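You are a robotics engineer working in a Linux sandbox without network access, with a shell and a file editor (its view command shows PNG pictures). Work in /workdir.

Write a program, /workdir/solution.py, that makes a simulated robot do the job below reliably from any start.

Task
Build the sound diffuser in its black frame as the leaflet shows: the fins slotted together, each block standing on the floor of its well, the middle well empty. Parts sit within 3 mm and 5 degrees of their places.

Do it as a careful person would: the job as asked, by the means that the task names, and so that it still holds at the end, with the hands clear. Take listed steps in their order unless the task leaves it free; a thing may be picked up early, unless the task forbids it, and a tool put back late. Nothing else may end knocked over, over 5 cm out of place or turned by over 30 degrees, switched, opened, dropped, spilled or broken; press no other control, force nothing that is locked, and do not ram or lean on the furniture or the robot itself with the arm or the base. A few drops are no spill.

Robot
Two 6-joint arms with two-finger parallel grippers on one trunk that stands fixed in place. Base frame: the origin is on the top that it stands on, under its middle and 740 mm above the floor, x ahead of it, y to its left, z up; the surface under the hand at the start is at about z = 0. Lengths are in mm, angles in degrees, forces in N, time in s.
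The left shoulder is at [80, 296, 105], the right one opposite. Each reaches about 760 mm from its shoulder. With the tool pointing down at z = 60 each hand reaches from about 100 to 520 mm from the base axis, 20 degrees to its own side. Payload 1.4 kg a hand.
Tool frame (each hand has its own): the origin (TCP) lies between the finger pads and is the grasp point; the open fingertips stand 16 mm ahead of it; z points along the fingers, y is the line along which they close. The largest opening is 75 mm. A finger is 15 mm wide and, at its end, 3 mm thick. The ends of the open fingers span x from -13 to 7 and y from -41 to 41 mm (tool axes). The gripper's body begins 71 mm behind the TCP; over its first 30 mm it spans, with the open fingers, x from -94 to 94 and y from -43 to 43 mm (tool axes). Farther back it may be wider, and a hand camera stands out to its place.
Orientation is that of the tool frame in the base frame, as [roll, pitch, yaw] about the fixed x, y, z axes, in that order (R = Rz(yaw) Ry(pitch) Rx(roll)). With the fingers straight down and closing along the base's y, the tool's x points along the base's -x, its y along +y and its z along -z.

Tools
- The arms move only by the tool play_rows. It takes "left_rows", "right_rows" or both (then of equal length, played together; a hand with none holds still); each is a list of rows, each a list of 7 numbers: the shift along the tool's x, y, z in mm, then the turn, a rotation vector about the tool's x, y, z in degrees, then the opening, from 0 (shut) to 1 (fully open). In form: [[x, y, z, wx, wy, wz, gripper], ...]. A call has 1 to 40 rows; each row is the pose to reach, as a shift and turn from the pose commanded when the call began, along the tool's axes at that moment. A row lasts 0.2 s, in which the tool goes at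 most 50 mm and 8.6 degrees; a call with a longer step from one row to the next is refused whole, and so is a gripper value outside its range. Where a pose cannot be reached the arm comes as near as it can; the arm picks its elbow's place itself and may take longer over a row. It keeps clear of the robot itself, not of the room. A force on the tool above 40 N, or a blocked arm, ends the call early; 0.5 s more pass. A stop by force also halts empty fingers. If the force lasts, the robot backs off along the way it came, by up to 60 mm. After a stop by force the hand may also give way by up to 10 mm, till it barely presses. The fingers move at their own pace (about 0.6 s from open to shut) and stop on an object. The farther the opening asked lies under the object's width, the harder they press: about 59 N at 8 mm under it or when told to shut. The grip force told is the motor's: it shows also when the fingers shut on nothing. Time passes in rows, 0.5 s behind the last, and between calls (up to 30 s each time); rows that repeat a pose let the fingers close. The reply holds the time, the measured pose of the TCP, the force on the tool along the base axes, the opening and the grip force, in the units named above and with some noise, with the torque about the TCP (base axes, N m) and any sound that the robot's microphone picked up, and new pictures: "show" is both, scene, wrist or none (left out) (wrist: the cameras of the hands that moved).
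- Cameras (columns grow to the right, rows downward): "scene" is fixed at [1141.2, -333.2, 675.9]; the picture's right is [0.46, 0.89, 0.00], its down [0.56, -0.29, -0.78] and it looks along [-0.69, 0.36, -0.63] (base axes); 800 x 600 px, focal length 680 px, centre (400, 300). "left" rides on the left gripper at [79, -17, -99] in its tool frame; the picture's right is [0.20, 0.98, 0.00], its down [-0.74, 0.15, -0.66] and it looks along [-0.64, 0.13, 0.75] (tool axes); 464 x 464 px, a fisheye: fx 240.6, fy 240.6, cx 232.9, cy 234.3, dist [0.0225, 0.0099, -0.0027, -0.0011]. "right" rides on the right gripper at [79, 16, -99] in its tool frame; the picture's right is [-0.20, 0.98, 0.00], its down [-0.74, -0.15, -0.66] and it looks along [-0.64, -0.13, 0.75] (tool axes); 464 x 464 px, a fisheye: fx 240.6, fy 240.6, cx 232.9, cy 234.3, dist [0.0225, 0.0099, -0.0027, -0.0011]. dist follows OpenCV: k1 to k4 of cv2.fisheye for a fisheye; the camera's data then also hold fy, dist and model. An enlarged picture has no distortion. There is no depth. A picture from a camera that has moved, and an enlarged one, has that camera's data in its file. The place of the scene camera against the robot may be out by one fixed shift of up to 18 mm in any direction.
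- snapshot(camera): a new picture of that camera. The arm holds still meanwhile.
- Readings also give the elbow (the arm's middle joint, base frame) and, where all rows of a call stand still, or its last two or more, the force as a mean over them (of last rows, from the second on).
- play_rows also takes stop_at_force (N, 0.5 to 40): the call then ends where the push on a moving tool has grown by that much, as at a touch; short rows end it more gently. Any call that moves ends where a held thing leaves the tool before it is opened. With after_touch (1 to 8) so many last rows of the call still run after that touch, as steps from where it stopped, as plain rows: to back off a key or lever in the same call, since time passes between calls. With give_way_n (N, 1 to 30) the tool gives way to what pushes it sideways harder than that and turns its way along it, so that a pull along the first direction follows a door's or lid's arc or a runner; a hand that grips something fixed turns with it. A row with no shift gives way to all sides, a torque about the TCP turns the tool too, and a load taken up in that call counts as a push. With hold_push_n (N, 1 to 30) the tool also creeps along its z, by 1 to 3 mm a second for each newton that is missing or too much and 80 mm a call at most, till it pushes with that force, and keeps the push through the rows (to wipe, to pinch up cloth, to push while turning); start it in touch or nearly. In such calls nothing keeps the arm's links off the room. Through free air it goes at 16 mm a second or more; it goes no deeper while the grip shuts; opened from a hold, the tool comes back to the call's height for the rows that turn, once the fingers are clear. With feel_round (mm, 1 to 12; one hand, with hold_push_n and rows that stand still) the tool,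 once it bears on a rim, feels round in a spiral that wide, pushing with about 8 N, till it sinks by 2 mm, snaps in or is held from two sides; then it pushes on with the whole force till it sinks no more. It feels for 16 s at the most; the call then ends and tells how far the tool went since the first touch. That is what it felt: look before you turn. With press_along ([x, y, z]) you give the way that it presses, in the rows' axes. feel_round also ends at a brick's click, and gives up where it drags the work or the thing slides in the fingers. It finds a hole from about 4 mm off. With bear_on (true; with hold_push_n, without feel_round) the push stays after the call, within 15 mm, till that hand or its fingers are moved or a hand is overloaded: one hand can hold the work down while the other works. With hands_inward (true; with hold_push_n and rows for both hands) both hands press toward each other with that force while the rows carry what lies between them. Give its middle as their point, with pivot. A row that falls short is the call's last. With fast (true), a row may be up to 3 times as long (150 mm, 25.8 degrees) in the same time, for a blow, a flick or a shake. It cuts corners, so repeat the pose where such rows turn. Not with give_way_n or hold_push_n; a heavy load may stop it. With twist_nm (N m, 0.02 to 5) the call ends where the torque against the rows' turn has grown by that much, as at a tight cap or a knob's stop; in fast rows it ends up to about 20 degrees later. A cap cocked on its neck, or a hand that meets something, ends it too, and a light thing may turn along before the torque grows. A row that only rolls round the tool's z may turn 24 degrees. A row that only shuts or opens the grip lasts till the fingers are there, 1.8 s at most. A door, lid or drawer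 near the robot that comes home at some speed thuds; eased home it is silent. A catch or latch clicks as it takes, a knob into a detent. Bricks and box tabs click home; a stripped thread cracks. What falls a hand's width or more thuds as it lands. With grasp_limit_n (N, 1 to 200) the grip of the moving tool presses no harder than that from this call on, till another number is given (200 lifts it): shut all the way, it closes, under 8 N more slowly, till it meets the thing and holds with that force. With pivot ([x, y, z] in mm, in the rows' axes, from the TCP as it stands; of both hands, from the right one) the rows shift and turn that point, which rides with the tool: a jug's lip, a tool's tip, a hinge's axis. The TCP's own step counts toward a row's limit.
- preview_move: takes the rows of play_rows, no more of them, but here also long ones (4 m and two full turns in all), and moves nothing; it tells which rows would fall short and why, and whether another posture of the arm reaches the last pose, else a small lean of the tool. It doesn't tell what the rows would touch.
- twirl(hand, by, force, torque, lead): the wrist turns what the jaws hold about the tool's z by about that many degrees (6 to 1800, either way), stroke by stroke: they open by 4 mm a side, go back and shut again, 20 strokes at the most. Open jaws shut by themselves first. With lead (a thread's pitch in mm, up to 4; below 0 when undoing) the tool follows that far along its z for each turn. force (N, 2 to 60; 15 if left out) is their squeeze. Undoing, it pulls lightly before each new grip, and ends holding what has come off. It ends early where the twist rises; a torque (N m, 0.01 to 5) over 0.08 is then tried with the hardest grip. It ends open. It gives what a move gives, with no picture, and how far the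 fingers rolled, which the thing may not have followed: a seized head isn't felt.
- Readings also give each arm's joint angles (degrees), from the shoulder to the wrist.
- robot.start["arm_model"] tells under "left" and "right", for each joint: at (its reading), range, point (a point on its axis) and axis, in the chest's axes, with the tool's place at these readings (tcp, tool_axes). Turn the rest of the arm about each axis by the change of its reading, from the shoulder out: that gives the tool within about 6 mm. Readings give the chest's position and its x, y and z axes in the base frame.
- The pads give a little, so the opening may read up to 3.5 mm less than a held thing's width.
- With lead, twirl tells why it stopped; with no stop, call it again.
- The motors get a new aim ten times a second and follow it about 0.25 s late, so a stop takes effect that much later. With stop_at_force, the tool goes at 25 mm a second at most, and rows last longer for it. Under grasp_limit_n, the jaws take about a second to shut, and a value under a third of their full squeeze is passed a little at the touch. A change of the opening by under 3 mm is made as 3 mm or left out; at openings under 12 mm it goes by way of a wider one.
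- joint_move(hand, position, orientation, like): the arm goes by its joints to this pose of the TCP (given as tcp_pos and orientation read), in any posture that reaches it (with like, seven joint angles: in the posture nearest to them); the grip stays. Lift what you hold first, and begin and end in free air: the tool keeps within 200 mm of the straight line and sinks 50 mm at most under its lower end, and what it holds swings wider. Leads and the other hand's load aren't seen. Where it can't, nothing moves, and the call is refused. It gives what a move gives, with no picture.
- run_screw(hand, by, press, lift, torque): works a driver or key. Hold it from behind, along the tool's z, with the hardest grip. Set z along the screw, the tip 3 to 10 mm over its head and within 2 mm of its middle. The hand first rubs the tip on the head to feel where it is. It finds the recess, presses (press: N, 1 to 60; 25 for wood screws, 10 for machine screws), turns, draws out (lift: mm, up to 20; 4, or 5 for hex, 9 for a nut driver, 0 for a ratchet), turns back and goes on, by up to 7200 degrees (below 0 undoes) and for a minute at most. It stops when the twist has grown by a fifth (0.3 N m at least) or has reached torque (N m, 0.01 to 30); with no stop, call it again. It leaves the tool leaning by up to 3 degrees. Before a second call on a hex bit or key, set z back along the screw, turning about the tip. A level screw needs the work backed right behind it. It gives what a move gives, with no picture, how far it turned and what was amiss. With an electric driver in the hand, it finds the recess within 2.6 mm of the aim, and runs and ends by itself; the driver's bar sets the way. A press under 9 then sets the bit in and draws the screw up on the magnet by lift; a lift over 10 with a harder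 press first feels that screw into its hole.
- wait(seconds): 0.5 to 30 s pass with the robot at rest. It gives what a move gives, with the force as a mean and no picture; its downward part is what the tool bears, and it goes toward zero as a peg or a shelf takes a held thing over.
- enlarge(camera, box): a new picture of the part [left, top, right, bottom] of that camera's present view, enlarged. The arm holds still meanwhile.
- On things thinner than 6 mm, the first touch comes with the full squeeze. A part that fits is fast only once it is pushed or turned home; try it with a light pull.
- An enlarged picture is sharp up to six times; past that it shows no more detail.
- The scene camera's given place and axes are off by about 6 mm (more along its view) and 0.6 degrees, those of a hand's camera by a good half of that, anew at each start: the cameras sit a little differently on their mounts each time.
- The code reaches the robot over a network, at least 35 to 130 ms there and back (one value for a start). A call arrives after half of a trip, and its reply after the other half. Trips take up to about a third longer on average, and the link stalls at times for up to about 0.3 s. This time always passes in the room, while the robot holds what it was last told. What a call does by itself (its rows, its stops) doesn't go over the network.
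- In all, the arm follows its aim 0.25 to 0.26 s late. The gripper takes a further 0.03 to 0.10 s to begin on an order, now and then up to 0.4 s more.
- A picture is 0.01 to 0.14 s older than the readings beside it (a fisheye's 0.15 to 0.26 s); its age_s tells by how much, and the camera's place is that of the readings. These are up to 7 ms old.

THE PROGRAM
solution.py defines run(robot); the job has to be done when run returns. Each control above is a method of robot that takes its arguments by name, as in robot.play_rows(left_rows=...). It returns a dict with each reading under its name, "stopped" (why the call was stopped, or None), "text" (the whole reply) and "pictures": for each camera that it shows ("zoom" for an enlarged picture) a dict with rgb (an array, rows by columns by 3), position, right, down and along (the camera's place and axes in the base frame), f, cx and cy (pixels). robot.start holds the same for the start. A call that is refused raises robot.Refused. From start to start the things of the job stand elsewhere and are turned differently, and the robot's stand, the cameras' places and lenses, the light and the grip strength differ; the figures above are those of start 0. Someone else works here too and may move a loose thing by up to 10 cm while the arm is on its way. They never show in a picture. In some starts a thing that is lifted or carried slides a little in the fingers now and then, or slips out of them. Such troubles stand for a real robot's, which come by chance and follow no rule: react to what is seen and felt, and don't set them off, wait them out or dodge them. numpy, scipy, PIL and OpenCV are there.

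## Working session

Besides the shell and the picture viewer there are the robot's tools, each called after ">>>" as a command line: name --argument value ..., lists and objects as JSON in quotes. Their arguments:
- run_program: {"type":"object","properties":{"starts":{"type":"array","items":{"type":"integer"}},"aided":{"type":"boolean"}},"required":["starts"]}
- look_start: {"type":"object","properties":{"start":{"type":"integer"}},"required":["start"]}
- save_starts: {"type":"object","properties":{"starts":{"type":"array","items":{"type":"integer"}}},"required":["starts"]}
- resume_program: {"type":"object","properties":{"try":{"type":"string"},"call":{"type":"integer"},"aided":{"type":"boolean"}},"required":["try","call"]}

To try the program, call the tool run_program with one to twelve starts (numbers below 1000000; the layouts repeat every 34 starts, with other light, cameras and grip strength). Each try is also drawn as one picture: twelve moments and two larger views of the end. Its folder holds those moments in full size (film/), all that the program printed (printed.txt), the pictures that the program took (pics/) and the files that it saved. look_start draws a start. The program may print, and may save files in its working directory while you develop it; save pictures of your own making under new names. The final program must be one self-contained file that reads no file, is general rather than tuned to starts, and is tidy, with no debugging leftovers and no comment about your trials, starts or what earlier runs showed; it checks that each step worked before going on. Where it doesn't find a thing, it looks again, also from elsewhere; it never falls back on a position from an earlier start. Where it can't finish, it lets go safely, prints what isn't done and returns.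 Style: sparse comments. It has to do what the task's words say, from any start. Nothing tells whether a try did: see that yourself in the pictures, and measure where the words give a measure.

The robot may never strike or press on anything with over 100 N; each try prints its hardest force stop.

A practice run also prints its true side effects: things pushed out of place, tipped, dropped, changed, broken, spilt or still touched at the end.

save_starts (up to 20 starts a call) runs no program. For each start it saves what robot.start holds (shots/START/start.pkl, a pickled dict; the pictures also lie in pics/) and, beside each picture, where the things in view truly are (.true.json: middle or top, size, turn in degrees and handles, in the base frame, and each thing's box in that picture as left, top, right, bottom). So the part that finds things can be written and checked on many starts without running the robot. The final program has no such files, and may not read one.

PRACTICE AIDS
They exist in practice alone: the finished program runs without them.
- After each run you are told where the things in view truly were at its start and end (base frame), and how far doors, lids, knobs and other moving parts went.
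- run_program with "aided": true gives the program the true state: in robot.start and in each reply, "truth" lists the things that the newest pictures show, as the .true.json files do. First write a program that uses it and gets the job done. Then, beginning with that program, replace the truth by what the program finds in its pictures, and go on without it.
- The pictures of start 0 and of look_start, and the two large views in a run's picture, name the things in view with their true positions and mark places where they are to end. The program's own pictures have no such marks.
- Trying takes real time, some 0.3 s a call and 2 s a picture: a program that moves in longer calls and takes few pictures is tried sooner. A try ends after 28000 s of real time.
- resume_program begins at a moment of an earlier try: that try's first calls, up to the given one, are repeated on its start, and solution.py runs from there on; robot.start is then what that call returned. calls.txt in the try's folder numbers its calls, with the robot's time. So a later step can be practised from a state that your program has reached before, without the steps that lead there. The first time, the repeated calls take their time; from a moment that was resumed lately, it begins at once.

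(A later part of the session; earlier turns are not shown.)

```bash
cd /workdir; ls; ls tmp | head -150; wc -l src/*.py
```

```text
__pycache__
build.sh
pics
runs
shots
solution.py
src
start0
tmp
a.jpg
a.png
b.jpg
base0.py
brief.py
cal0.pkl
cal11.pkl
cal2.pkl
cal23.pkl
cams.npy
chaos.py
ctx.sh
dev.py
devrun.py
ends.py
exp1.py
exp10.py
exp11.py
exp12.py
exp2.py
exp3.py
exp4.py
exp5.py
exp6.py
exp7.py
exp8.py
exp9.py
fal.py
fallen_051_start189.pkl
fallen_051_start189.state
fallen_054_start150.pkl
fallen_054_start150.state
fallen_054_start168.pkl
fallen_054_start168.state
fallen_054_start189.pkl
fallen_054_start189.state
find_new.py
finlog.py
finsonly.py
fitkin.py
grab.py
grid.py
last.sh
leaf0.py
m0.jpg
m1.jpg
m2.jpg
m3.jpg
m4.jpg
m5.jpg
mock.py
mont.py
o.jpg
o1.txt
o2.txt
pulls.py
replay.py
res.py
resume.sh
smoke.py
src_ctx12
src_ctx6a
src_ctx8a
src_run038
src_run039
src_run045
src_run049
src_twostage
story.sh
survtest.py
t1.py
t10.py
t100.py
t101.py
t11.py
t12.py
t13.py
t14.py
t15.py
t16.py
t17.py
t18.py
t19.py
t2.py
t20.py
t3.py
t30.py
t31.py
t32.py
t33.py
t34.py
t35.py
t36.py
t37.py
t38.py
t39.py
t4.py
t40.py
t41.py
t42.py
t43.py
t44.py
t45.py
t46.py
t47.py
t48.py
t5.py
t50.py
t51.py
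t52.py
t53.py
t54.py
t6.py
t60.py
t61.py
t62.py
t63.py
t64.py
t65.py
t7.py
t70.py
t71.py
t72.py
t73.py
t74.py
t75.py
t8.py
t80.py
t81.py
t82.py
t83.py
t84.py
t85.py
t9.py
t90.py
t91.py
t92.py
t93.py
t94.py
t95.py
t96.py
t97.py
t98.py
t99.py
tile.py
  201 src/arm.py
   84 src/find.py
  768 src/job.py
   91 src/kin.py
   86 src/shapes.py
   61 src/space.py
  229 src/view.py
  235 src/world.py
 1755 total
```

```bash
cd /workdir; cat src/job.py
```

```text
PATTERN = [['padauk', 'maple', 'walnut', 'bamboo', 'padauk'],
           ['bamboo', 'walnut', None, 'padauk', 'maple'],
           ['walnut', 'maple', 'bamboo', 'maple', 'walnut']]
SEATS = ([('long', planar(0, y * PITCH, 0, FLOOR)) for y in (0.5, -0.5)] +
         [('short', planar(x * PITCH, 0, 90, FLOOR)) for x in (1.5, 0.5, -0.5, -1.5)] +
         [(kind, planar((c - 2) * PITCH, (1 - r) * PITCH, 0, FLOOR))
          for kind in HEIGHT for c in range(4, -1, -1) for r in range(3) if PATTERN[r][c] == kind])
LOOKOUTS = [pose(tool_axes(heading, tilt) @ rot(EX, swing), p) for p, heading, tilt, swing in (
    ((330, -190, 270), -65, -20, -28), ((305, -38, 325), -57, -21, -28), ((520, -90, 250), -60, -15, -42),
    ((440, -300, 300), -90, -10, -40), ((240, 20, 250), -30, -25, -20))]
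PARTS = [*LENGTH, *HEIGHT]
TABLE = (50, 820, -410, 300)
# Seen from the rack: where the frame is out of the hand's way, and where a fin is stood for a new grip.
ASIDE, STAND = planar(-280, -200, -12), planar(-275, -325, -8)
GRIP_DEPTH = {'maple': 13.0, 'bamboo': 15.0, 'padauk': 15.0, 'walnut': 22.0}
TILTS = [*range(0, 135, 5), *range(-120, -45, 10)]
NUDGED = 8, 8
QUARTERS = [planar(0, 0, 90 * k) for k in range(4)]
NOTHING = np.zeros((0, 4))


def choose(options):
    for option in options:
        return option
    raise Trouble('a place is out of reach')


def upright(T, z=0.0):
    return planar(*T[:2, 3], yaw_of(T), z)


def raised(T, z):
    return moved(T, (0, 0, z))


def radius_of(T):
    return math.dist(T[:2, 3], SHOULDER[:2])


def bearing(point):
    return math.degrees(math.atan2(point[1] - SHOULDER[1], point[0] - SHOULDER[0]))


def outward(T):
    """The pose, turned end for end if its x points toward the shoulder."""
    return T if T[:2, 0] @ (T[:2, 3] - SHOULDER[:2]) > 0 else T @ QUARTERS[2]


def vantage(point, turn, distance):
    """A pose of the hand at which its camera sees that point past the fingers."""
    R = tool_axes(bearing(point) + turn, np.interp(math.dist(point[:2], SHOULDER[:2]), (500, 700), (25, 55)))
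    return within_reach(pose(R, point - R @ (*CAMERA[:2], distance)))


def lying(kind):
    """The pose of a block that lies along x, its middle over the origin."""
    return pose(rot(EY, 90), (-HEIGHT[kind] / 2, 0, BLOCK / 2))


def sides(kind):
    """The turns that bring a block into its own place again."""
    return [flip @ quarter for flip in (np.eye(4), pose(rot(EX, 180), (0, 0, HEIGHT[kind]))) for quarter in QUARTERS]


def hold(tilt, x, low):
    """A grip in a thing's own frame: the fingertips stand at x and reach down to the height low."""
    R = tool_axes(0, tilt)
    tips = np.array([(-5, 0, 16), (6, 0, 16)]) @ R.T
    return pose(R, (x - (R @ (-1, 0, 10))[0], 0, low - tips[:, 2].min()))


def middle_hold(tilt):
    """A grip on a fin that keeps the fingers inside its middle well."""
    return hold(tilt, (tilt - 19) / 7, FIN_HEIGHT - 14)


def block_hold(kind, tilt):
    return hold(tilt, 0, HEIGHT[kind] - GRIP_DEPTH[kind])


class Job:
    def __init__(self, robot):
        start = robot.start
        reading, pic = read_pose(start), start['pictures']['right']
        self.world = World(reading, inv(reading) @ View(pic).T)
        self.world.observe(self.world.view(pic), self.world.hand)
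        self.arm = Arm(robot, self.world)
        self.frame = self.rack = self.home = None
        self.sights, self.tried = [], []

    def loose(self, *kinds):
        return [t for t in self.world.things if t.kind in kinds and t.parent in (None, self.rack)]

    def seated(self, *kinds):
        return [t for t in self.world.things if t.kind in kinds and t.parent and t.parent is self.frame]

    def missing(self, kind):
        return sum(k == kind for k, _ in SEATS) - sum(t.kind == kind for t in self.world.things)

    def empty_seats(self):
        return [(kind, seat) for kind, seat in SEATS if all(apart(t.T, seat)[0] > 15 for t in self.seated(kind))]

    # Looking

    def try_out(self, view, kind, guesses, least, doubt, parent=None):
        """Add a thing to the world at the guess that the picture bears out best, if it does."""
        if guesses:
            thing = self.world.add(kind, guesses[0], parent, 0, 0)
            if self.world.seek(view, thing, guesses, least, doubt):
                return thing
            self.world.remove(thing)

    def find_frame(self, view, like, hidden):
        if self.frame and self.sees_frame(view):
            return True
        facing = yaw_of(self.frame.T) if self.frame else 0
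        guesses = [T @ planar(0, 0, 180 * round((facing - yaw_of(T)) / 180))
                   for _, T in spot(view, like['black'], hidden, (*FRAME_SIZE, RIM), 9, (250, 750, -400, 200))[:4]]
        if guesses and self.frame:
            return self.world.seek(view, self.frame, guesses, 0.4, (20, 5))
        if guesses:
            self.frame = self.try_out(view, 'frame', guesses, 0.4, (20, 5))
        return bool(guesses and self.frame)

    def find_rack(self, view, like, hidden):
        for _, T in spot(view, like['fin'], hidden, (110, 215, 30), 9, (600, 900, -300, 200))[:1]:
            self.rack = self.world.add('rack', T @ planar(0, 0, -180 * round(yaw_of(T) / 180)), None, 0, 0)
            for y in RACK_SLOTS:
                self.world.add('short', planar(0, y, 0, RACK_FLOOR), self.rack, (1, 0.3, 0), 0)
            self.world.seek(view, self.rack, [self.rack.T], 0.2, (10, 5))

    def sort_fins(self, view):
        """Tell the long fins in the rack from the short ones by their overhang."""
        like = likeness(view)['fin']
        overhang = [(x, 0, z) for x in (-95, -88, -81, -74) for z in (12, 20, 28)]
        for fin in sorted(self.loose(*LENGTH), key=lambda f: -lookup(view, like, apply(f.place, overhang)).mean())[:2]:
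            fin.kind = 'long'
        self.world.observe(view, self.rack)

    def find_blocks(self, view, like, hidden, kind):
        height = HEIGHT[kind]
        spots = spot(view, like[kind], hidden, (BLOCK, BLOCK, height), 3.5, TABLE)
        if self.home is not None:
            spots += [(score, T @ lying(kind)) for score, T in spot(view, like[kind], hidden, (height, BLOCK, BLOCK), 3.5, TABLE)]
        spots.sort(key=lambda s: -s[0])
        while self.missing(kind):
            guesses = [T for score, T in spots if score > 0.52 and room([T], core(kind), self.world.things, False) > 0]
            if not (guesses and self.try_out(view, kind, guesses[:10], 0.47, (5, 8))):
                break

    def sight(self):
        """Take a picture and keep it, with the likeness of its colours and with what the hand hides."""
        arm, view = self.arm, self.arm.look()
        if not arm.load:
            self.world.observe(view, self.world.hand)
        self.sights.append((view, likeness(view), covered(view, self.world.bodies([arm.load] if arm.load else []))))
        return self.sights[-1]

    def survey(self):
        """Look over the table from three places, or from more if need be, and find the loose things anew."""
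        arm, world = self.arm, self.world
        arm.lift(max(200 - arm.place[2, 3], 20))
        arm.anchor()
        stale, frame_seen, self.sights = self.loose(*HEIGHT), False, []
        for k, goal in enumerate(LOOKOUTS):
            if k > 2 and frame_seen and self.rack and self.missing('short') >= 0 and not any(map(self.missing, HEIGHT)):
                break
            if room([goal], arm.outline(), self.world.others(world.hand)) < 15:
                continue
            arm.travel(goal)
            while stale:
                world.remove(stale.pop())
            view, like, hidden = self.sight()
            frame_seen |= self.find_frame(view, like, hidden)
            if self.rack:
                world.observe(view, self.rack, 0.3)
            for block in self.loose(*HEIGHT):
                fit = world.fit(view, block)
                if not world.accept(view, fit, 0.3) and fit.count > 30:
                    world.remove(block)
            if not self.rack:
                self.find_rack(view, like, hidden)
            if not self.loose('leaflet'):
                score, T = spot_leaflet(view, like['paper'])
                if score > 0.55:
                    world.add('leaflet', T, None, 0, 0)
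            for kind in filter(self.missing, HEIGHT):
                self.find_blocks(view, like, hidden, kind)
            if k >= 2 and self.missing('short') < 0:
                self.sort_fins(view)
        if not (frame_seen and self.rack):
            raise Trouble('the frame or the rack is not to be seen')
        if self.home is None:
            self.home = self.frame.place

    def look_at(self, point, turn, distance):
        arm = self.arm
        arm.opening = OPEN
        goals = (vantage(point, turn, distance + more) for more in range(0, 200, 40))
        arm.travel(choose(T for T in goals if room([T], arm.outline(), self.world.things) > 12))
        return self.sight()[0]

    def find_seated(self, kind):
        """Look whether a missing part stands in its seat."""
        for turn in (-40, 40):
            view = self.look_at(apply(self.frame.place, (0, 0, 60)), turn, 170)
            self.check_frame(view)
        return self.try_out(view, kind, [seat for k, seat in self.empty_seats() if k == kind], 0.55, None, self.frame)

    def find_fin(self, kind):
        """Look closely for a missing fin along the rack's empty grooves and where fins are stood."""
        view = self.look_at(apply(self.rack.place, (-70, 0, 20)), 10, 90)
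        self.world.observe(view, self.rack)
        taken = [fin.T[1, 3] for fin in self.loose(*LENGTH) if fin.parent]
        grooves = [planar(x, y, 0, RACK_FLOOR) for y in RACK_SLOTS for x in range(-90, 21, 10) if all(abs(y - t) > 10 for t in taken)]
        stand = self.rack.place @ STAND
        return (self.try_out(view, kind, grooves, 0.38, ((4, 0.3, 0), 0), self.rack) or
                self.try_out(self.look_at(stand[:3, 3], 30, 150), kind, [stand], 0.5, NUDGED))

    def find_tumbled(self, kind):
        """Look closely for a missing part that lies anyhow on other things."""
        world, size = self.world, np.ptp(extent(kind), axis=0)
        known = world.bodies([t for t in world.things if t.kind == kind or kind in LENGTH and t is not self.frame])[:-1]
        colours = ('fin', 'maple') if kind in LENGTH else (kind,)
        score, T = spot_tumbled([(view, np.where(hidden | covered(view, known), np.float32(0.4), sum(map(like.get, colours))))
                                 for view, like, hidden in self.sights], size, TABLE)
        T, part = outward(T), None
        for turn in (30, -30) if score > 0.25 else ():
            view = self.look_at(apply(T, size * EZ / 2), turn, 120)
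            self.sees_frame(view)
            if part:
                world.observe(view, part, 0.35)
            else:
                part = self.try_out(view, kind, [T, T @ pose(rot(EX, 180), size * EZ)], 0.4, ((5, 4, 4), 6))
        return part

    def sees_frame(self, view):
        self.world.loosen(self.frame, (0.4, 0.4, 0), (0, 0, 0.2))
        fit = self.world.best_fit(view, self.frame, NUDGED)
        jumped = fit.doubt and apart(fit.D @ self.frame.place, self.frame.place)[0] > 12
        return not jumped and self.world.accept(view, fit, 0.34)

    def check_frame(self, view):
        if not self.sees_frame(view):
            raise Trouble('the frame is not where it was')

    def check_part(self, view, part, least, doubt=None):
        if not self.world.observe(view, part, least, doubt):
            self.world.remove(part)
            raise Trouble(f'a {part.kind} part is not where it was')

    def check_held(self, view, thing, slide=8, gain=0.12):
        across = np.rint(np.abs(thing.T[1, :3]))
        doubt = (5, 5, slide) * (1 - across), 8 * across
        if not self.world.observe(view, thing, 0.25, doubt, gain):
            swings = [turned(thing.T, EY, degrees, (0, 0, 10)) for degrees in range(-90, 91, 15)]
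            swung = self.world.seek(view, thing, swings, 0.35, doubt)
            raise Trouble(f'a {thing.kind} part ' + ('has swung round in the fingers' if swung else 'is not seen in the fingers'))

    def watch(self, thing, slide=0, gain=0.12):
        """See anew how the held part stands to the frame. How far it has slid down shows only while its foot is free."""
        view = self.arm.look()
        self.check_frame(view)
        self.check_held(view, thing, slide, gain)

    def height_over(self, thing, seat):
        """How far the higher end of a part stands above its seat."""
        half = LENGTH.get(thing.kind, 0) / 2
        return apply(inv(self.frame.place @ seat) @ thing.place, [(-half, 0, 0), (half, 0, 0)])[:, 2].max()

    # Holding

    def failed_twice(self, T):
        """Whether the hand has gripped twice near this pose since the last part was seated."""
        return sum(mm < 15 and degrees < 12 for mm, degrees in (apart(T, old) for old in self.tried)) > 1

    def shut_on(self, width):
        if not -2.5 < self.arm.grip(0) - width < 4:
            raise Trouble('the fingers missed')

    def attach(self, thing):
        """Note that the fingers have squared and centred a thing between them."""
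        T = inv(self.arm.place) @ thing.place
        k = np.abs(T[1, :3]).argmax()
        T = turned(T, np.cross(T[:3, k] * np.sign(T[1, k]), EY), math.degrees(1), (0, 0, 10))
        T = moved(T, -apply(T, core(thing.kind)[0, :3]) * EY)
        self.world.put(thing, T, self.world.hand, 1.5 - 1.1 * np.eye(3)[k], 0.7)

    def carry(self, thing, T):
        """The pose of the hand at which the held thing stands at T."""
        return T @ inv(thing.T)

    def set_down(self, thing, T, opening, squeeze=FULL_SQUEEZE):
        arm = self.arm
        goal = self.carry(thing, T)
        arm.line(raised(goal, 15), raised(goal, -2), mm=5, learn=0, squeeze=squeeze)
        high = (arm.place - goal)[2, 3]
        if high > 17:
            arm.lift(30)
            raise Trouble('something is in the way')
        if high > 6:
            arm.line(raised(arm.place, -2), learn=0, squeeze=squeeze)
        self.world.leave(thing, moved(T, (thing.place - T)[:3, 3] * (1, 1, 0)), *level_sigmas(T, 1.5, 1.5))
        arm.grip(opening)

    # Blocks

    def block_grips(self, block, poses, gap, wanted, without=(), rolls=(0,)):
        """For each tilt, the cost and the turn of the best grip with which a block goes through these poses."""
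        others, best = self.world.others(block, *without), {}
        for tilt, side, roll in itertools.product(TILTS, sides(block.kind), rolls):
            turn = side @ planar(0, 0, roll) @ planar(-math.copysign(roll / 4, tilt), 0)
            way = [T @ turn @ block_hold(block.kind, tilt) for T in poses]
            T, top = way[-1], (poses[-1] @ side)[2, 2]
            if top > -0.5 and abs(T[2, 1]) < 0.5 and T[2, 2] < -0.3 and easy(way) and not self.failed_twice(T):
                clear = room(rise(T, T[2, 3] + 110, 22), hand_points(gap), others)
< truncated lines 317-489 >
...nd room([frame.place @ grip], hand_points(width + 14), [t for t in self.seated(*SHAPES) if t is not part]) > 3
                             and room([T @ grip for T in way], hand_points(width + 18), stuck) > 8)
        self.clear(np.vstack([self.fin_space(), swept(way[1:], balls(shell('frame'))), swept([T @ grip for T in way], hand_points(width))]))
        arm.opening = width + 18
        arm.travel(raised(frame.place @ grip, 40))
        self.check_frame(arm.look())
        arm.line(raised(frame.place @ grip, 20), frame.place @ grip, mm=8)
        self.shut_on(width)
        held, shift = inv(arm.place) @ frame.place, (goal - frame.place)[:3, 3]
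        arm.line(moved(goal, 9 * shift / np.linalg.norm(shift) - EZ) @ inv(held), mm=8, learn=0)
        self.world.leave(frame, upright(arm.place @ held), (4, 4, 0), (0, 0, 4))
        arm.grip(width + 14)
        arm.lift(60)
        self.check_frame(arm.look())

    def push_home(self):
        """Push the finished diffuser toward its first place, with both fingertips on its wall."""
        arm, frame = self.arm, self.frame
        push = planar(0, -FRAME_SIZE[1] / 2 - 6, 90) @ hold(52, 0, 15)
        turn = np.clip(yaw_of(inv(frame.place) @ self.home), -10, 10)
        goal = planar(*self.home[:2, 3], yaw_of(frame.place) + turn) @ push
        arm.opening = OPEN
        arm.travel(raised(frame.place @ planar(0, -25) @ push, 25))
        self.check_frame(arm.look())
        arm.line(frame.place @ planar(0, -12) @ push, frame.place @ push, goal, mm=8, learn=0)
        arm.line(moved(goal, 0.8 * (goal - arm.place)[:3, 3] * (1, 1, 0)), mm=8, learn=0)
        self.world.leave(frame, upright(arm.place @ inv(push)), (6, 6, 0), (0, 0, 5))
        arm.line(raised(frame.place @ planar(0, -30) @ push, 30), learn=0)
        self.check_frame(arm.look())

    # Fins

    def fin_way(self, fin):
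        """Poses of the hand that take a fin out of the rack. The farther it is, the less of its corner is pinched, and the more askew."""
        pinches = [(depth, 0) for depth in range(26, 13, -3)] + [(14, 2), (14, 4)] + [(12 - skew / 6, skew) for skew in range(4, 27, 2)]
        for (depth, skew), tilt in itertools.product(pinches, np.arange(52, 61, 0.5)):
            corner = fin.place @ planar(depth - LENGTH[fin.kind] / 2, 0, 0, FIN_HEIGHT - 2.5 - 0.6 * depth)
            # With this roll the fingertip's edge lies flat on the fin.
            R = rot(EX, skew / math.tan(math.radians(tilt)) + min(skew, 2)) @ tool_axes(skew, tilt)
            first, square = (corner @ pose(S, -16 * S[:, 2]) for S in (R, tool_axes(0, tilt + skew / 6)))
            if apply(first, CAMERA)[2] > 20.5 and easy([first], 7 - skew / 5):
                out = choose(T for T in (moved(square, (-back, 0, 14)) for back in range(8, 110, 3)) if easy([T], 12))
                return [first, moved(first, (-0.5 * skew, 0, 2)), out, moved(out, (-20, 0, 45))]
        raise Trouble('a fin is out of reach')

    def stand_space(self, kind, stand):
        poses = [stand @ hold(54, x - LENGTH[kind] / 2, 13) for x in (5, 35, 65)]
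        return np.vstack([swept(poses, hand_points(24)), swept([stand], balls(shell(kind)) + (0, 0, 0, 20))])

    def fin_space(self):
        """Balls that fill the room which the hand needs till all fins are out of the rack."""
        clouds = [NOTHING]
        for fin in self.loose(*LENGTH):
            if fin.parent:
                poses = [moved(T, (-back, 0, 0)) for T in self.fin_way(fin)[:3] for back in (0, 22)]
                clouds += [swept(poses, hand_points(24)), self.stand_space(fin.kind, self.rack.place @ STAND)]
        return np.vstack(clouds)

    def draw_fin(self, fin):
        arm, world = self.arm, self.world
        arm.opening = 24
        arm.travel(moved(self.fin_way(fin)[0], (-22, 0, 22)))
        view = arm.look()
        world.observe(view, self.rack)
        world.observe(view, fin)
        first, *out = self.fin_way(fin)
        arm.line(moved(first, (-11, 0, 5)), mm=4, learn=0)
        arm.creep(first)
        arm.grip(0)
        self.attach(fin)
        if world.gap < 1.5:
            raise Trouble('the fingers missed a fin')
        arm.line(*out, mm=5, learn=0)

    def stand_fin(self, fin, stand):
        """Set a fin down on its edge, far end first where the camera would else touch the table. A light grip lets it level itself."""
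        low = max(23 - apply(self.carry(fin, stand), CAMERA)[2], 0)
        pitch = math.degrees(low / (LENGTH[fin.kind] + 110))
        self.set_down(fin, stand @ turned(np.eye(4), EY, pitch, (LENGTH[fin.kind] / 2, 0, 0)), 13, 12)
        fin.T = upright(fin.T)

    def edge_grip(self, fin):
        """A grip across a lying fin, near an end and as deep as what it lies on allows, if there is one."""
        fixed = [t for t in self.world.others(fin) if t.kind not in HEIGHT]
        face = pose(rot(EX, -math.copysign(90, fin.place[2, 1])), EZ * FIN_HEIGHT / 2)
        for low, tilt, end in itertools.product((-8, -5, -2), range(20, 57, 2), QUARTERS[::2]):
            grip = face @ end @ hold(tilt, 14 - LENGTH[fin.kind] / 2, low)
            T = fin.place @ grip
            if easy([T, raised(T, 15)], 6) and room([T], hand_points(46), fixed) > -2:
                return grip

    def perch(self, fin, grip, block):
        """A pose of a fin on top of this block, to which the grip brings it and from which it can be pinched anew, if there is one."""
        others = self.world.others(fin, block)
        for yaw in sorted(range(-165, 181, 15), key=abs):
            T = planar(*block.place[:2, 3], yaw, HEIGHT[block.kind])
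            poses = [T @ grip, T @ grip @ pose(None, -30 * EZ), outward(T) @ hold(52, 22 - LENGTH[fin.kind] / 2, 12)]
            if (easy([raised(P, z) for P in poses for z in (0, 60)]) and room(poses, hand_points(52), others) > 12
                    and room([T], balls(shell(fin.kind)), others) > 12):
                return T

    def right_fin(self, fin):
        """Take a lying fin by its edges and stand it on a walnut block, where the level hand is clear of the table."""
        arm, world, grip = self.arm, self.world, self.edge_grip(fin)
        if grip is None:
            raise Trouble('a lying fin is out of reach')
        cloud = np.vstack([self.stand_space(fin.kind, self.rack.place @ STAND), swept(rise(fin.place @ grip, 100, 30), hand_points(52))])
        self.clear(cloud)
        walnuts = [block for block in self.loose('walnut') if abs(block.place[2, 2]) > 0.99]
        if all(self.perch(fin, grip, block) is None for block in walnuts):
            grid = (Thing('walnut', planar(x, y, bearing((x, y)))) for x in range(420, 580, 25) for y in range(-100, 101, 25))
            spots = [spot.T for spot in grid if room([np.eye(4)], cloud, [spot], False) > 15
                     and room([spot.T], balls(shell('walnut')), world.things, False) > 30 and self.perch(fin, grip, spot) is not None]
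            any(self.shift_block(block, spots) for block in walnuts)
        block, perch = choose((block, T) for block in walnuts if (T := self.perch(fin, grip, block)) is not None)
        arm.opening = 52
        arm.travel(within_reach(raised(fin.place @ grip, 30)))
        self.check_part(arm.look(), fin, 0.3, NUDGED)
        arm.line(raised(fin.place @ grip, 12), raised(fin.place @ grip, -3), mm=4, learn=0)
        self.shut_on(FIN_HEIGHT)
        self.attach(fin)
        arm.lift(30)
        arm.travel(self.carry(fin, raised(perch, 25)), 24)
        view = arm.look()
        self.check_part(view, block, 0.25, NUDGED)
        self.check_held(view, fin)
        self.set_down(fin, planar(*block.place[:2, 3], yaw_of(perch), perch[2, 3]), 52)
        fin.T = outward(fin.T)
        arm.line(arm.place @ pose(None, -30 * EZ), mm=5, learn=0)

    def middle_grip(self, fin, seat):
        """A grip on the middle of a standing fin that also serves in its seat, if there is one."""
        return next((g for g in map(middle_hold, range(10, 42, 2))
                     if easy([raised(T @ g, z) for T in (fin.place, self.frame.place @ seat) for z in (0, 55)], 7)), None)

    def grip_middle(self, fin, seat):
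        """Take a standing fin by its middle."""
        arm, world = self.arm, self.world
        grip, foot = self.middle_grip(fin, seat), fin.place[2, 3]
        if grip is None:
            raise Trouble('the middle of a fin is out of reach')
        if arm.opening != 13:
            arm.opening = 30
            arm.travel(within_reach(raised(fin.place @ grip, 35)))
            self.check_part(arm.look(), fin, 0.35, NUDGED)
        for _ in range(3):
            arm.line(moved(fin.place @ grip, (-15, 0, -4 if arm.opening == 13 else 16)), fin.place @ grip, mm=6)
            self.shut_on(4)
            self.attach(fin)
            view = arm.look()
            self.check_frame(view)
            if not world.seek(view, fin, [fin.T @ planar(x, 0) for x in range(-15, 16, 3)], 0.3, ((1, 0, 0), 0)):
                raise Trouble('a fin is not seen in the fingers')
            if abs((inv(fin.T) - grip)[0, 3]) < 4:
                return arm.lift(30)
            arm.grip(13)
            world.leave(fin, upright(fin.place, foot), (1, 1, 0), (0, 0, 1))
        raise Trouble('the fingers miss the middle of a fin')

    def seat_fin(self, fin, seat):
        """Dip the near end into its groove, draw it against the groove's back, level the fin and push it down."""
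        arm = self.arm
        lean, clear, dip, entry, back, side = (3, 28, 12, 2, 2, 0) if fin.kind == 'long' else (6, 45, 19, -0.3, 1, 0.7)
        aim, near_end = side * EY, -LENGTH[fin.kind] / 2 * EX

        def at(x, z, pitch=lean, yaw=0):
            return self.carry(fin, self.frame.place @ seat @ turned(pose(rot(EY, -pitch), aim + (x, 0, z)), EZ, yaw, near_end))

        arm.travel(within_reach(at(entry, clear + 10)), 10)
        for swing, gain in ((0, 0.12), (1.5, 0.12), (-1.5, 0.01), (0, 0.01)):
            self.watch(fin, 8, gain)
            arm.line(at(entry, clear), at(back, dip), mm=4, learn=0)
            self.watch(fin)
            miss = apply(inv(self.frame.place @ seat), fin.place[:3, 3]) - back * EX
            arm.line(at(-5, dip), at(-5, 9, 0, swing), at(-4.5, 6, 0, -swing), at(-4, 1, 0), at(-1, -9, 0), mm=2.5, learn=0)
            self.watch(fin)
            if self.height_over(fin, seat) < 4:
                return self.release(fin, seat, 16)
            aim = aim - np.clip(miss, -2, 2) * (1, 1, 0)
            arm.line(raised(arm.place, 20), within_reach(at(entry, clear + 10)), mm=8)
        raise Trouble('a fin does not go in')

    def fill_grooves(self, kind, seat):
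        if self.frame_astray():
            self.move_frame(self.rack.place @ ASIDE)
        fin = min(self.loose(kind), key=lambda f: (f.place[2, 2] < 0.8 and self.edge_grip(f) is None, bool(f.parent), f.place[1, 3]))
        if fin.parent:
            self.clear(self.fin_space())
        elif fin.place[2, 2] < 0.8:
            self.right_fin(fin)
        if self.middle_grip(fin, seat) is None:
            self.draw_fin(fin)
            self.arm.travel(self.carry(fin, raised(self.rack.place @ STAND, 35)), 24)
            self.check_frame(self.arm.look())
            self.stand_fin(fin, self.rack.place @ STAND)
        self.grip_middle(fin, seat)
        self.seat_fin(fin, seat)

    # The whole job

    def put_down(self, thing):
        """Leave the held thing at a free place on the table."""
        arm, others = self.arm, self.world.others(thing)
        if thing.kind in LENGTH:
            drag = [Thing('frame', T) for T in between(self.frame.place, self.rack.place @ ASIDE, 25, 6)]
            stands = [self.rack.place @ moved(STAND, (x, y, 0)) for x in (0, -40, 40) for y in range(0, 320, 20)]
            stand = max((T for T in stands if easy([self.carry(thing, T)])),
                        key=lambda T: min(room([np.eye(4)], self.stand_space(thing.kind, T), others + drag, False), 5))
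            arm.travel(self.carry(thing, raised(stand, 35)), 24)
            self.stand_fin(thing, stand)
            arm.grip(24)
            return arm.lift(45)
        places = (T @ side for laid in (np.eye(4), lying(thing.kind))
                  for T in self.free_spots(thing, NOTHING, laid) for side in sides(thing.kind))
        self.put_block(thing, choose(T for T in places if easy([self.carry(thing, raised(T, z)) for z in (0, 25)])
                                     and room([self.carry(thing, T)], hand_points(52), others) > 3))

    def recover(self):
        arm = self.arm
        if arm.load and arm.grip(0) < 1.5:
            self.world.remove(arm.load)
        if not arm.load:
            arm.grip(min(max(self.world.gap + 12, 24), OPEN))
        self.survey()
        if arm.load:
            self.put_down(arm.load)

    def work(self):
        for kind in filter(self.missing, PARTS):
            if not (self.find_seated(kind) or kind in LENGTH and self.find_fin(kind)):
                part = self.find_tumbled(kind)
                if part and kind in HEIGHT:
                    self.dig_out(part)
        for kind, seat in self.empty_seats():
            if not self.loose(kind):
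                raise Trouble(f'no {kind} part is to be seen')
            (self.fill_grooves if kind in LENGTH else self.fill_well)(kind, seat)
            self.tried = []
        for _ in range(3):
            if (inv(self.frame.place) @ self.home)[1, 3] > 20:
                self.push_home()
        self.arm.travel(LOOKOUTS[0])

    def let_go(self):
        """Leave whatever is held, at a free place or else on what lies below it, and raise the hand."""
        arm = self.arm
        with contextlib.suppress(Trouble, ValueError):
            if arm.load:
                self.put_down(arm.load)
        with contextlib.suppress(Trouble):
            if arm.load:
                drop = swept([arm.place], arm.outline())[:, 2].min()
                arm.line(raised(arm.place, -drop), mm=4, learn=0, stop_at_force=15)
        with contextlib.suppress(Trouble):
            arm.grip(min(self.world.gap + 12, OPEN))
            arm.lift(max(200 - arm.place[2, 3], 20))

    def finish(self, step):
        """Work on through setbacks, looking anew after each, till all is done or one part has failed too often."""
        setbacks = collections.Counter()
        while max(setbacks.values(), default=0) < 8:
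            try:
                step()
                return self.work()
            except (Trouble, ValueError) as trouble:
                print(f'Setback: {trouble}')
                setbacks[len(self.empty_seats())] += 1
                step = self.recover
        self.let_go()


def run(robot):
    job = Job(robot)
    park_left(robot)
    job.finish(job.survey)
    left = collections.Counter(kind for kind, _ in job.empty_seats())
    if left:
        print('Not done. Parts still to be placed:', ', '.join(f'{n} {kind}' for kind, n in left.items()))
    else:
        print('The diffuser is built.')
```

```bash
cd /workdir; sed -n 310,495p src/job.py
```

```text
        others, best = self.world.others(block, *without), {}
        for tilt, side, roll in itertools.product(TILTS, sides(block.kind), rolls):
            turn = side @ planar(0, 0, roll) @ planar(-math.copysign(roll / 4, tilt), 0)
            way = [T @ turn @ block_hold(block.kind, tilt) for T in poses]
            T, top = way[-1], (poses[-1] @ side)[2, 2]
            if top > -0.5 and abs(T[2, 1]) < 0.5 and T[2, 2] < -0.3 and easy(way) and not self.failed_twice(T):
                clear = room(rise(T, T[2, 3] + 110, 22), hand_points(gap), others)
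                q, stretch = joints(T)
                cost = abs(q[5]) / 8 + abs(q[4] - 90) / 3 + 5 * max(wanted - clear, 0) + max(30 - stretch, 0) / 2 + 2 * abs(roll)
                if clear > 0 and cost < best.get(tilt, (math.inf,))[0]:
                    best[tilt] = cost, turn
        return best

    def pick_grips(self, block, *without):
        """A lying block may also be taken askew, for the fingers roll it square as they shut."""
        rolls = (0,) if block.place[2, 2] > 0.9 else (0, -14, 14, -28, 28)
        return self.block_grips(block, [raised(block.place, 30), block.place], 56, 8, without, rolls)

    def take_block(self, block, picks, places):
        """Lift a block with the best grip that also serves where it goes, and name its sides as they will stand there."""
        arm = self.arm
        tilt = min(picks.keys() & places.keys(), key=lambda t: picks[t][0] + places[t][0] + abs(t - 10) / 2)
        grip = picks[tilt][1] @ block_hold(block.kind, tilt)
        self.tried.append(block.place @ grip)
        arm.opening = 58
        arm.travel(within_reach(raised(block.place @ grip, 40)))
        self.check_part(arm.look(), block, 0.45 if block.place[2, 3] < 8 and block.place[2, 2] > 0.99 else 0.3, NUDGED)
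        goal = block.place @ grip
        arm.line(moved(goal, 22 * (EZ - goal[2, 1] * goal[:3, 1])), goal, mm=8)
        self.shut_on(BLOCK)
        block.T = block.T @ picks[tilt][1] @ inv(places[tilt][1])
        self.attach(block)
        arm.lift(25)

    def free_spots(self, block, cloud, laid):
        """Places for a block on the table, outside that cloud, the roomiest first."""
        others, body = self.world.others(block), balls(shell(block.kind))
        spots = [planar(x, y, bearing((x, y))) @ laid
                 for x in range(150, 700, 15) for y in np.arange((self.rack.place @ STAND)[1, 3], 150, 15)]

        def merit(T):
            free = min(room([T], body, others, False), room([np.eye(4)], cloud, [Thing(block.kind, T)], False) + 20)
            return min(free, 45) - abs(radius_of(T) - 300) / 40

        return sorted((T for T in spots if 200 < radius_of(T) < 570), key=merit, reverse=True)[:60:4]

    def put_block(self, block, T):
        self.arm.travel(self.carry(block, raised(T, 25)), 24)
        self.check_held(self.arm.look(), block)
        self.set_down(block, T, 52)
        self.arm.lift(35)

    def shift_block(self, block, spots):
        """Bring a block to the first of these places that a grip serves."""
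        picks = self.pick_grips(block)
        for T in spots if picks else ():
            places = self.block_grips(block, [raised(T, 25), T], 52, 6)
            if picks.keys() & places.keys() and any(0 <= tilt < 70 for tilt in places):
                self.take_block(block, picks, places)
                self.put_block(block, T)
                return True
        return False

    def set_aside(self, block, cloud=NOTHING):
        """Stand a block at a free place. One that lies and can't be stood up at once is laid where it can."""
        return any(self.shift_block(block, self.free_spots(block, cloud, laid)) for laid in (np.eye(4), QUARTERS[1] @ lying(block.kind)))

    def way_in(self, seat):
        """Poses of a block, seen from its seat: leaning, it dips into the well, slides against the fins there and is righted."""
        def beside(d):
            return max([HEIGHT[t.kind] for t in self.seated(*HEIGHT) if math.dist(t.T[:3, 3], seat[:3, 3] + PITCH * d) < 15] + [44])

        inner = np.r_[np.abs(seat[:2, 3]) < (1.5 * PITCH, 0.5 * PITCH), False]
        side = np.where(inner, [1 if beside(e) < beside(-e) else -1 for e in (EX, EY, EZ)], -np.sign(seat[:3, 3])) * (1, 1, 0)
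        hover = max(map(beside, (EX, -EX, EY, -EY))) + 12
        steps = ((0, -4, hover, 0), (0, -4, 42, 7), (-3.5, -4, 38, 7), (-3.5, -4, 27, 7), (5.5, 5, 27, 7), (4, 4, 22, 1.5),
                 (1, 1, 12, 0), (0, 0, -8, 0))
        return [moved(turned(np.eye(4), np.cross(EZ, side * inner), lean, side * BLOCK / 2), side * np.where(inner, a, b) + z * EZ)
                for a, b, z, lean in steps]

    def seat_block(self, block, seat):
        arm, way = self.arm, self.way_in(seat)

        def at(step, shift=(0, 0, 0)):
            return self.carry(block, self.frame.place @ seat @ moved(step, shift))

        arm.travel(within_reach(raised(at(way[0]), 15)), 28)
        for shift, yaw in (((0, 0, 0), 0), ((1.5, 1.5, -2), 1.5), ((-1.5, -1.5, -2), -1.5)):
            self.watch(block, 8)
            arm.line(at(way[0], (0, 0, -6)), at(way[1]), mm=6, learn=0)
            self.watch(block)
            arm.line(*(at(planar(0, 0, yaw) @ step, shift) for step in way[2:]), mm=2.5, learn=0)
            self.watch(block)
            if self.height_over(block, seat) < 6:
                return self.release(block, seat, 46)
            arm.line(raised(arm.place, 15), at(way[0]), mm=8)
        raise Trouble(f'a {block.kind} block does not go in')

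    def release(self, part, seat, opening):
        """Let go of a part in its seat. If it is then seen to stand high, press it down once more."""
        arm, grip = self.arm, self.arm.place
        for again in range(3):
            if again:
                arm.line(raised(grip, 15), grip, mm=8)
                arm.grip(0)
                arm.line(raised(grip, -12), mm=3, learn=0)
            arm.line(arm.place, learn=0)
            arm.grip(opening)
            self.world.put(part, seat, self.frame, 0.3, 0.3)
            arm.lift(40)
            view = arm.look()
            self.check_frame(view)
            self.check_part(view, part, 0.2, ((0, 0, 4), (0, 2, 0)))
            if self.height_over(part, seat) < 3:
                return self.world.put(part, seat, self.frame, 0.3, 0.3)
        self.world.remove(part)
        raise Trouble(f'a {part.kind} part stays above its seat')

    def fill_well(self, kind, seat):
        for _ in range(4):
            blocks = sorted(self.loose(kind), key=lambda b: radius_of(b.place))
            way = [self.frame.place @ seat @ step for step in self.way_in(seat)[:-1] + [np.eye(4)]]
            places = self.block_grips(blocks[0], way, 44, 3)
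            for block in blocks:
                picks = self.pick_grips(block)
                if picks.keys() & places.keys():
                    self.take_block(block, picks, places)
                    return self.seat_block(block, seat)
            if self.frame_astray() and self.pick_grips(blocks[0]):
                self.move_frame(self.rack.place @ ASIDE)
            else:
                self.dig_out(blocks[0])
        raise Trouble(f'no grip brings a {kind} block into its well')

    def dig_out(self, block):
        """Set a block aside, after moving the neighbours or the frame that keep the fingers from it."""
        body = swept([block.place], balls(shell(block.kind)))

        def gap(thing):
            return room([np.eye(4)], body, [thing], False)

        for _ in range(4):
            if self.set_aside(block):
                return
            near = sorted((other for other in self.loose(*HEIGHT) if other is not block and gap(other) < 70), key=gap)
            if self.pick_grips(block, *near):
                any(self.set_aside(other, body + (0, 0, 0, 70)) for other in near)
            elif body[:, 2].min() < 8 and self.pick_grips(block, self.frame, *near):
                goals = [self.frame.place @ turn @ planar(50, 0) @ inv(turn) for turn in QUARTERS]
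                self.move_frame(max(goals, key=lambda T: gap(Thing('frame', T))), block)
        raise Trouble(f'a {block.kind} block is out of reach')

    # The frame

    def frame_astray(self):
        mm, degrees = apart(self.frame.place, self.rack.place @ ASIDE)
        return mm > 22 or degrees > 7

    def handles(self):
        """Grips on the frame's wall or on a part in it, with what they hold and its width."""
        for tilt in range(10, 56, 5):
            yield planar(0, 6 - FRAME_SIZE[1] / 2) @ hold(tilt, 0, FLOOR + 5), self.frame, 12
            for fin in self.seated('long'):
                yield fin.T @ middle_hold(tilt), fin, 4
            for block, quarter in itertools.product(self.seated(*HEIGHT), QUARTERS):
                yield block.T @ quarter @ block_hold(block.kind, tilt), block, BLOCK

    def clear(self, cloud):
        """Move the blocks that stand in this cloud of balls."""
        cloud = cloud[cloud[:, 2] - cloud[:, 3] < HEIGHT['walnut'] + 15]
        for block in self.loose(*HEIGHT):
            if room([np.eye(4)], cloud, [block], False) < 8 and not self.set_aside(block, cloud):
                raise Trouble(f'a {block.kind} block is in the way')

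    def move_frame(self, goal, *stuck):
        arm, frame = self.arm, self.frame
        way = [frame.place] + between(frame.place, goal, 25, 6)
        grip, width = choose((grip, width) for grip, part, width in self.handles()
                             if easy([raised(T @ grip, z) for T in (frame.place, goal) for z in (0, 40)])
                             and room([frame.place @ grip], hand_points(width + 14), [t for t in self.seated(*SHAPES) if t is not part]) > 3
                             and room([T @ grip for T in way], hand_points(width + 18), stuck) > 8)
        self.clear(np.vstack([self.fin_space(), swept(way[1:], balls(shell('frame'))), swept([T @ grip for T in way], hand_points(width))]))
        arm.opening = width + 18
        arm.travel(raised(frame.place @ grip, 40))
        self.check_frame(arm.look())
        arm.line(raised(frame.place @ grip, 20), frame.place @ grip, mm=8)
```

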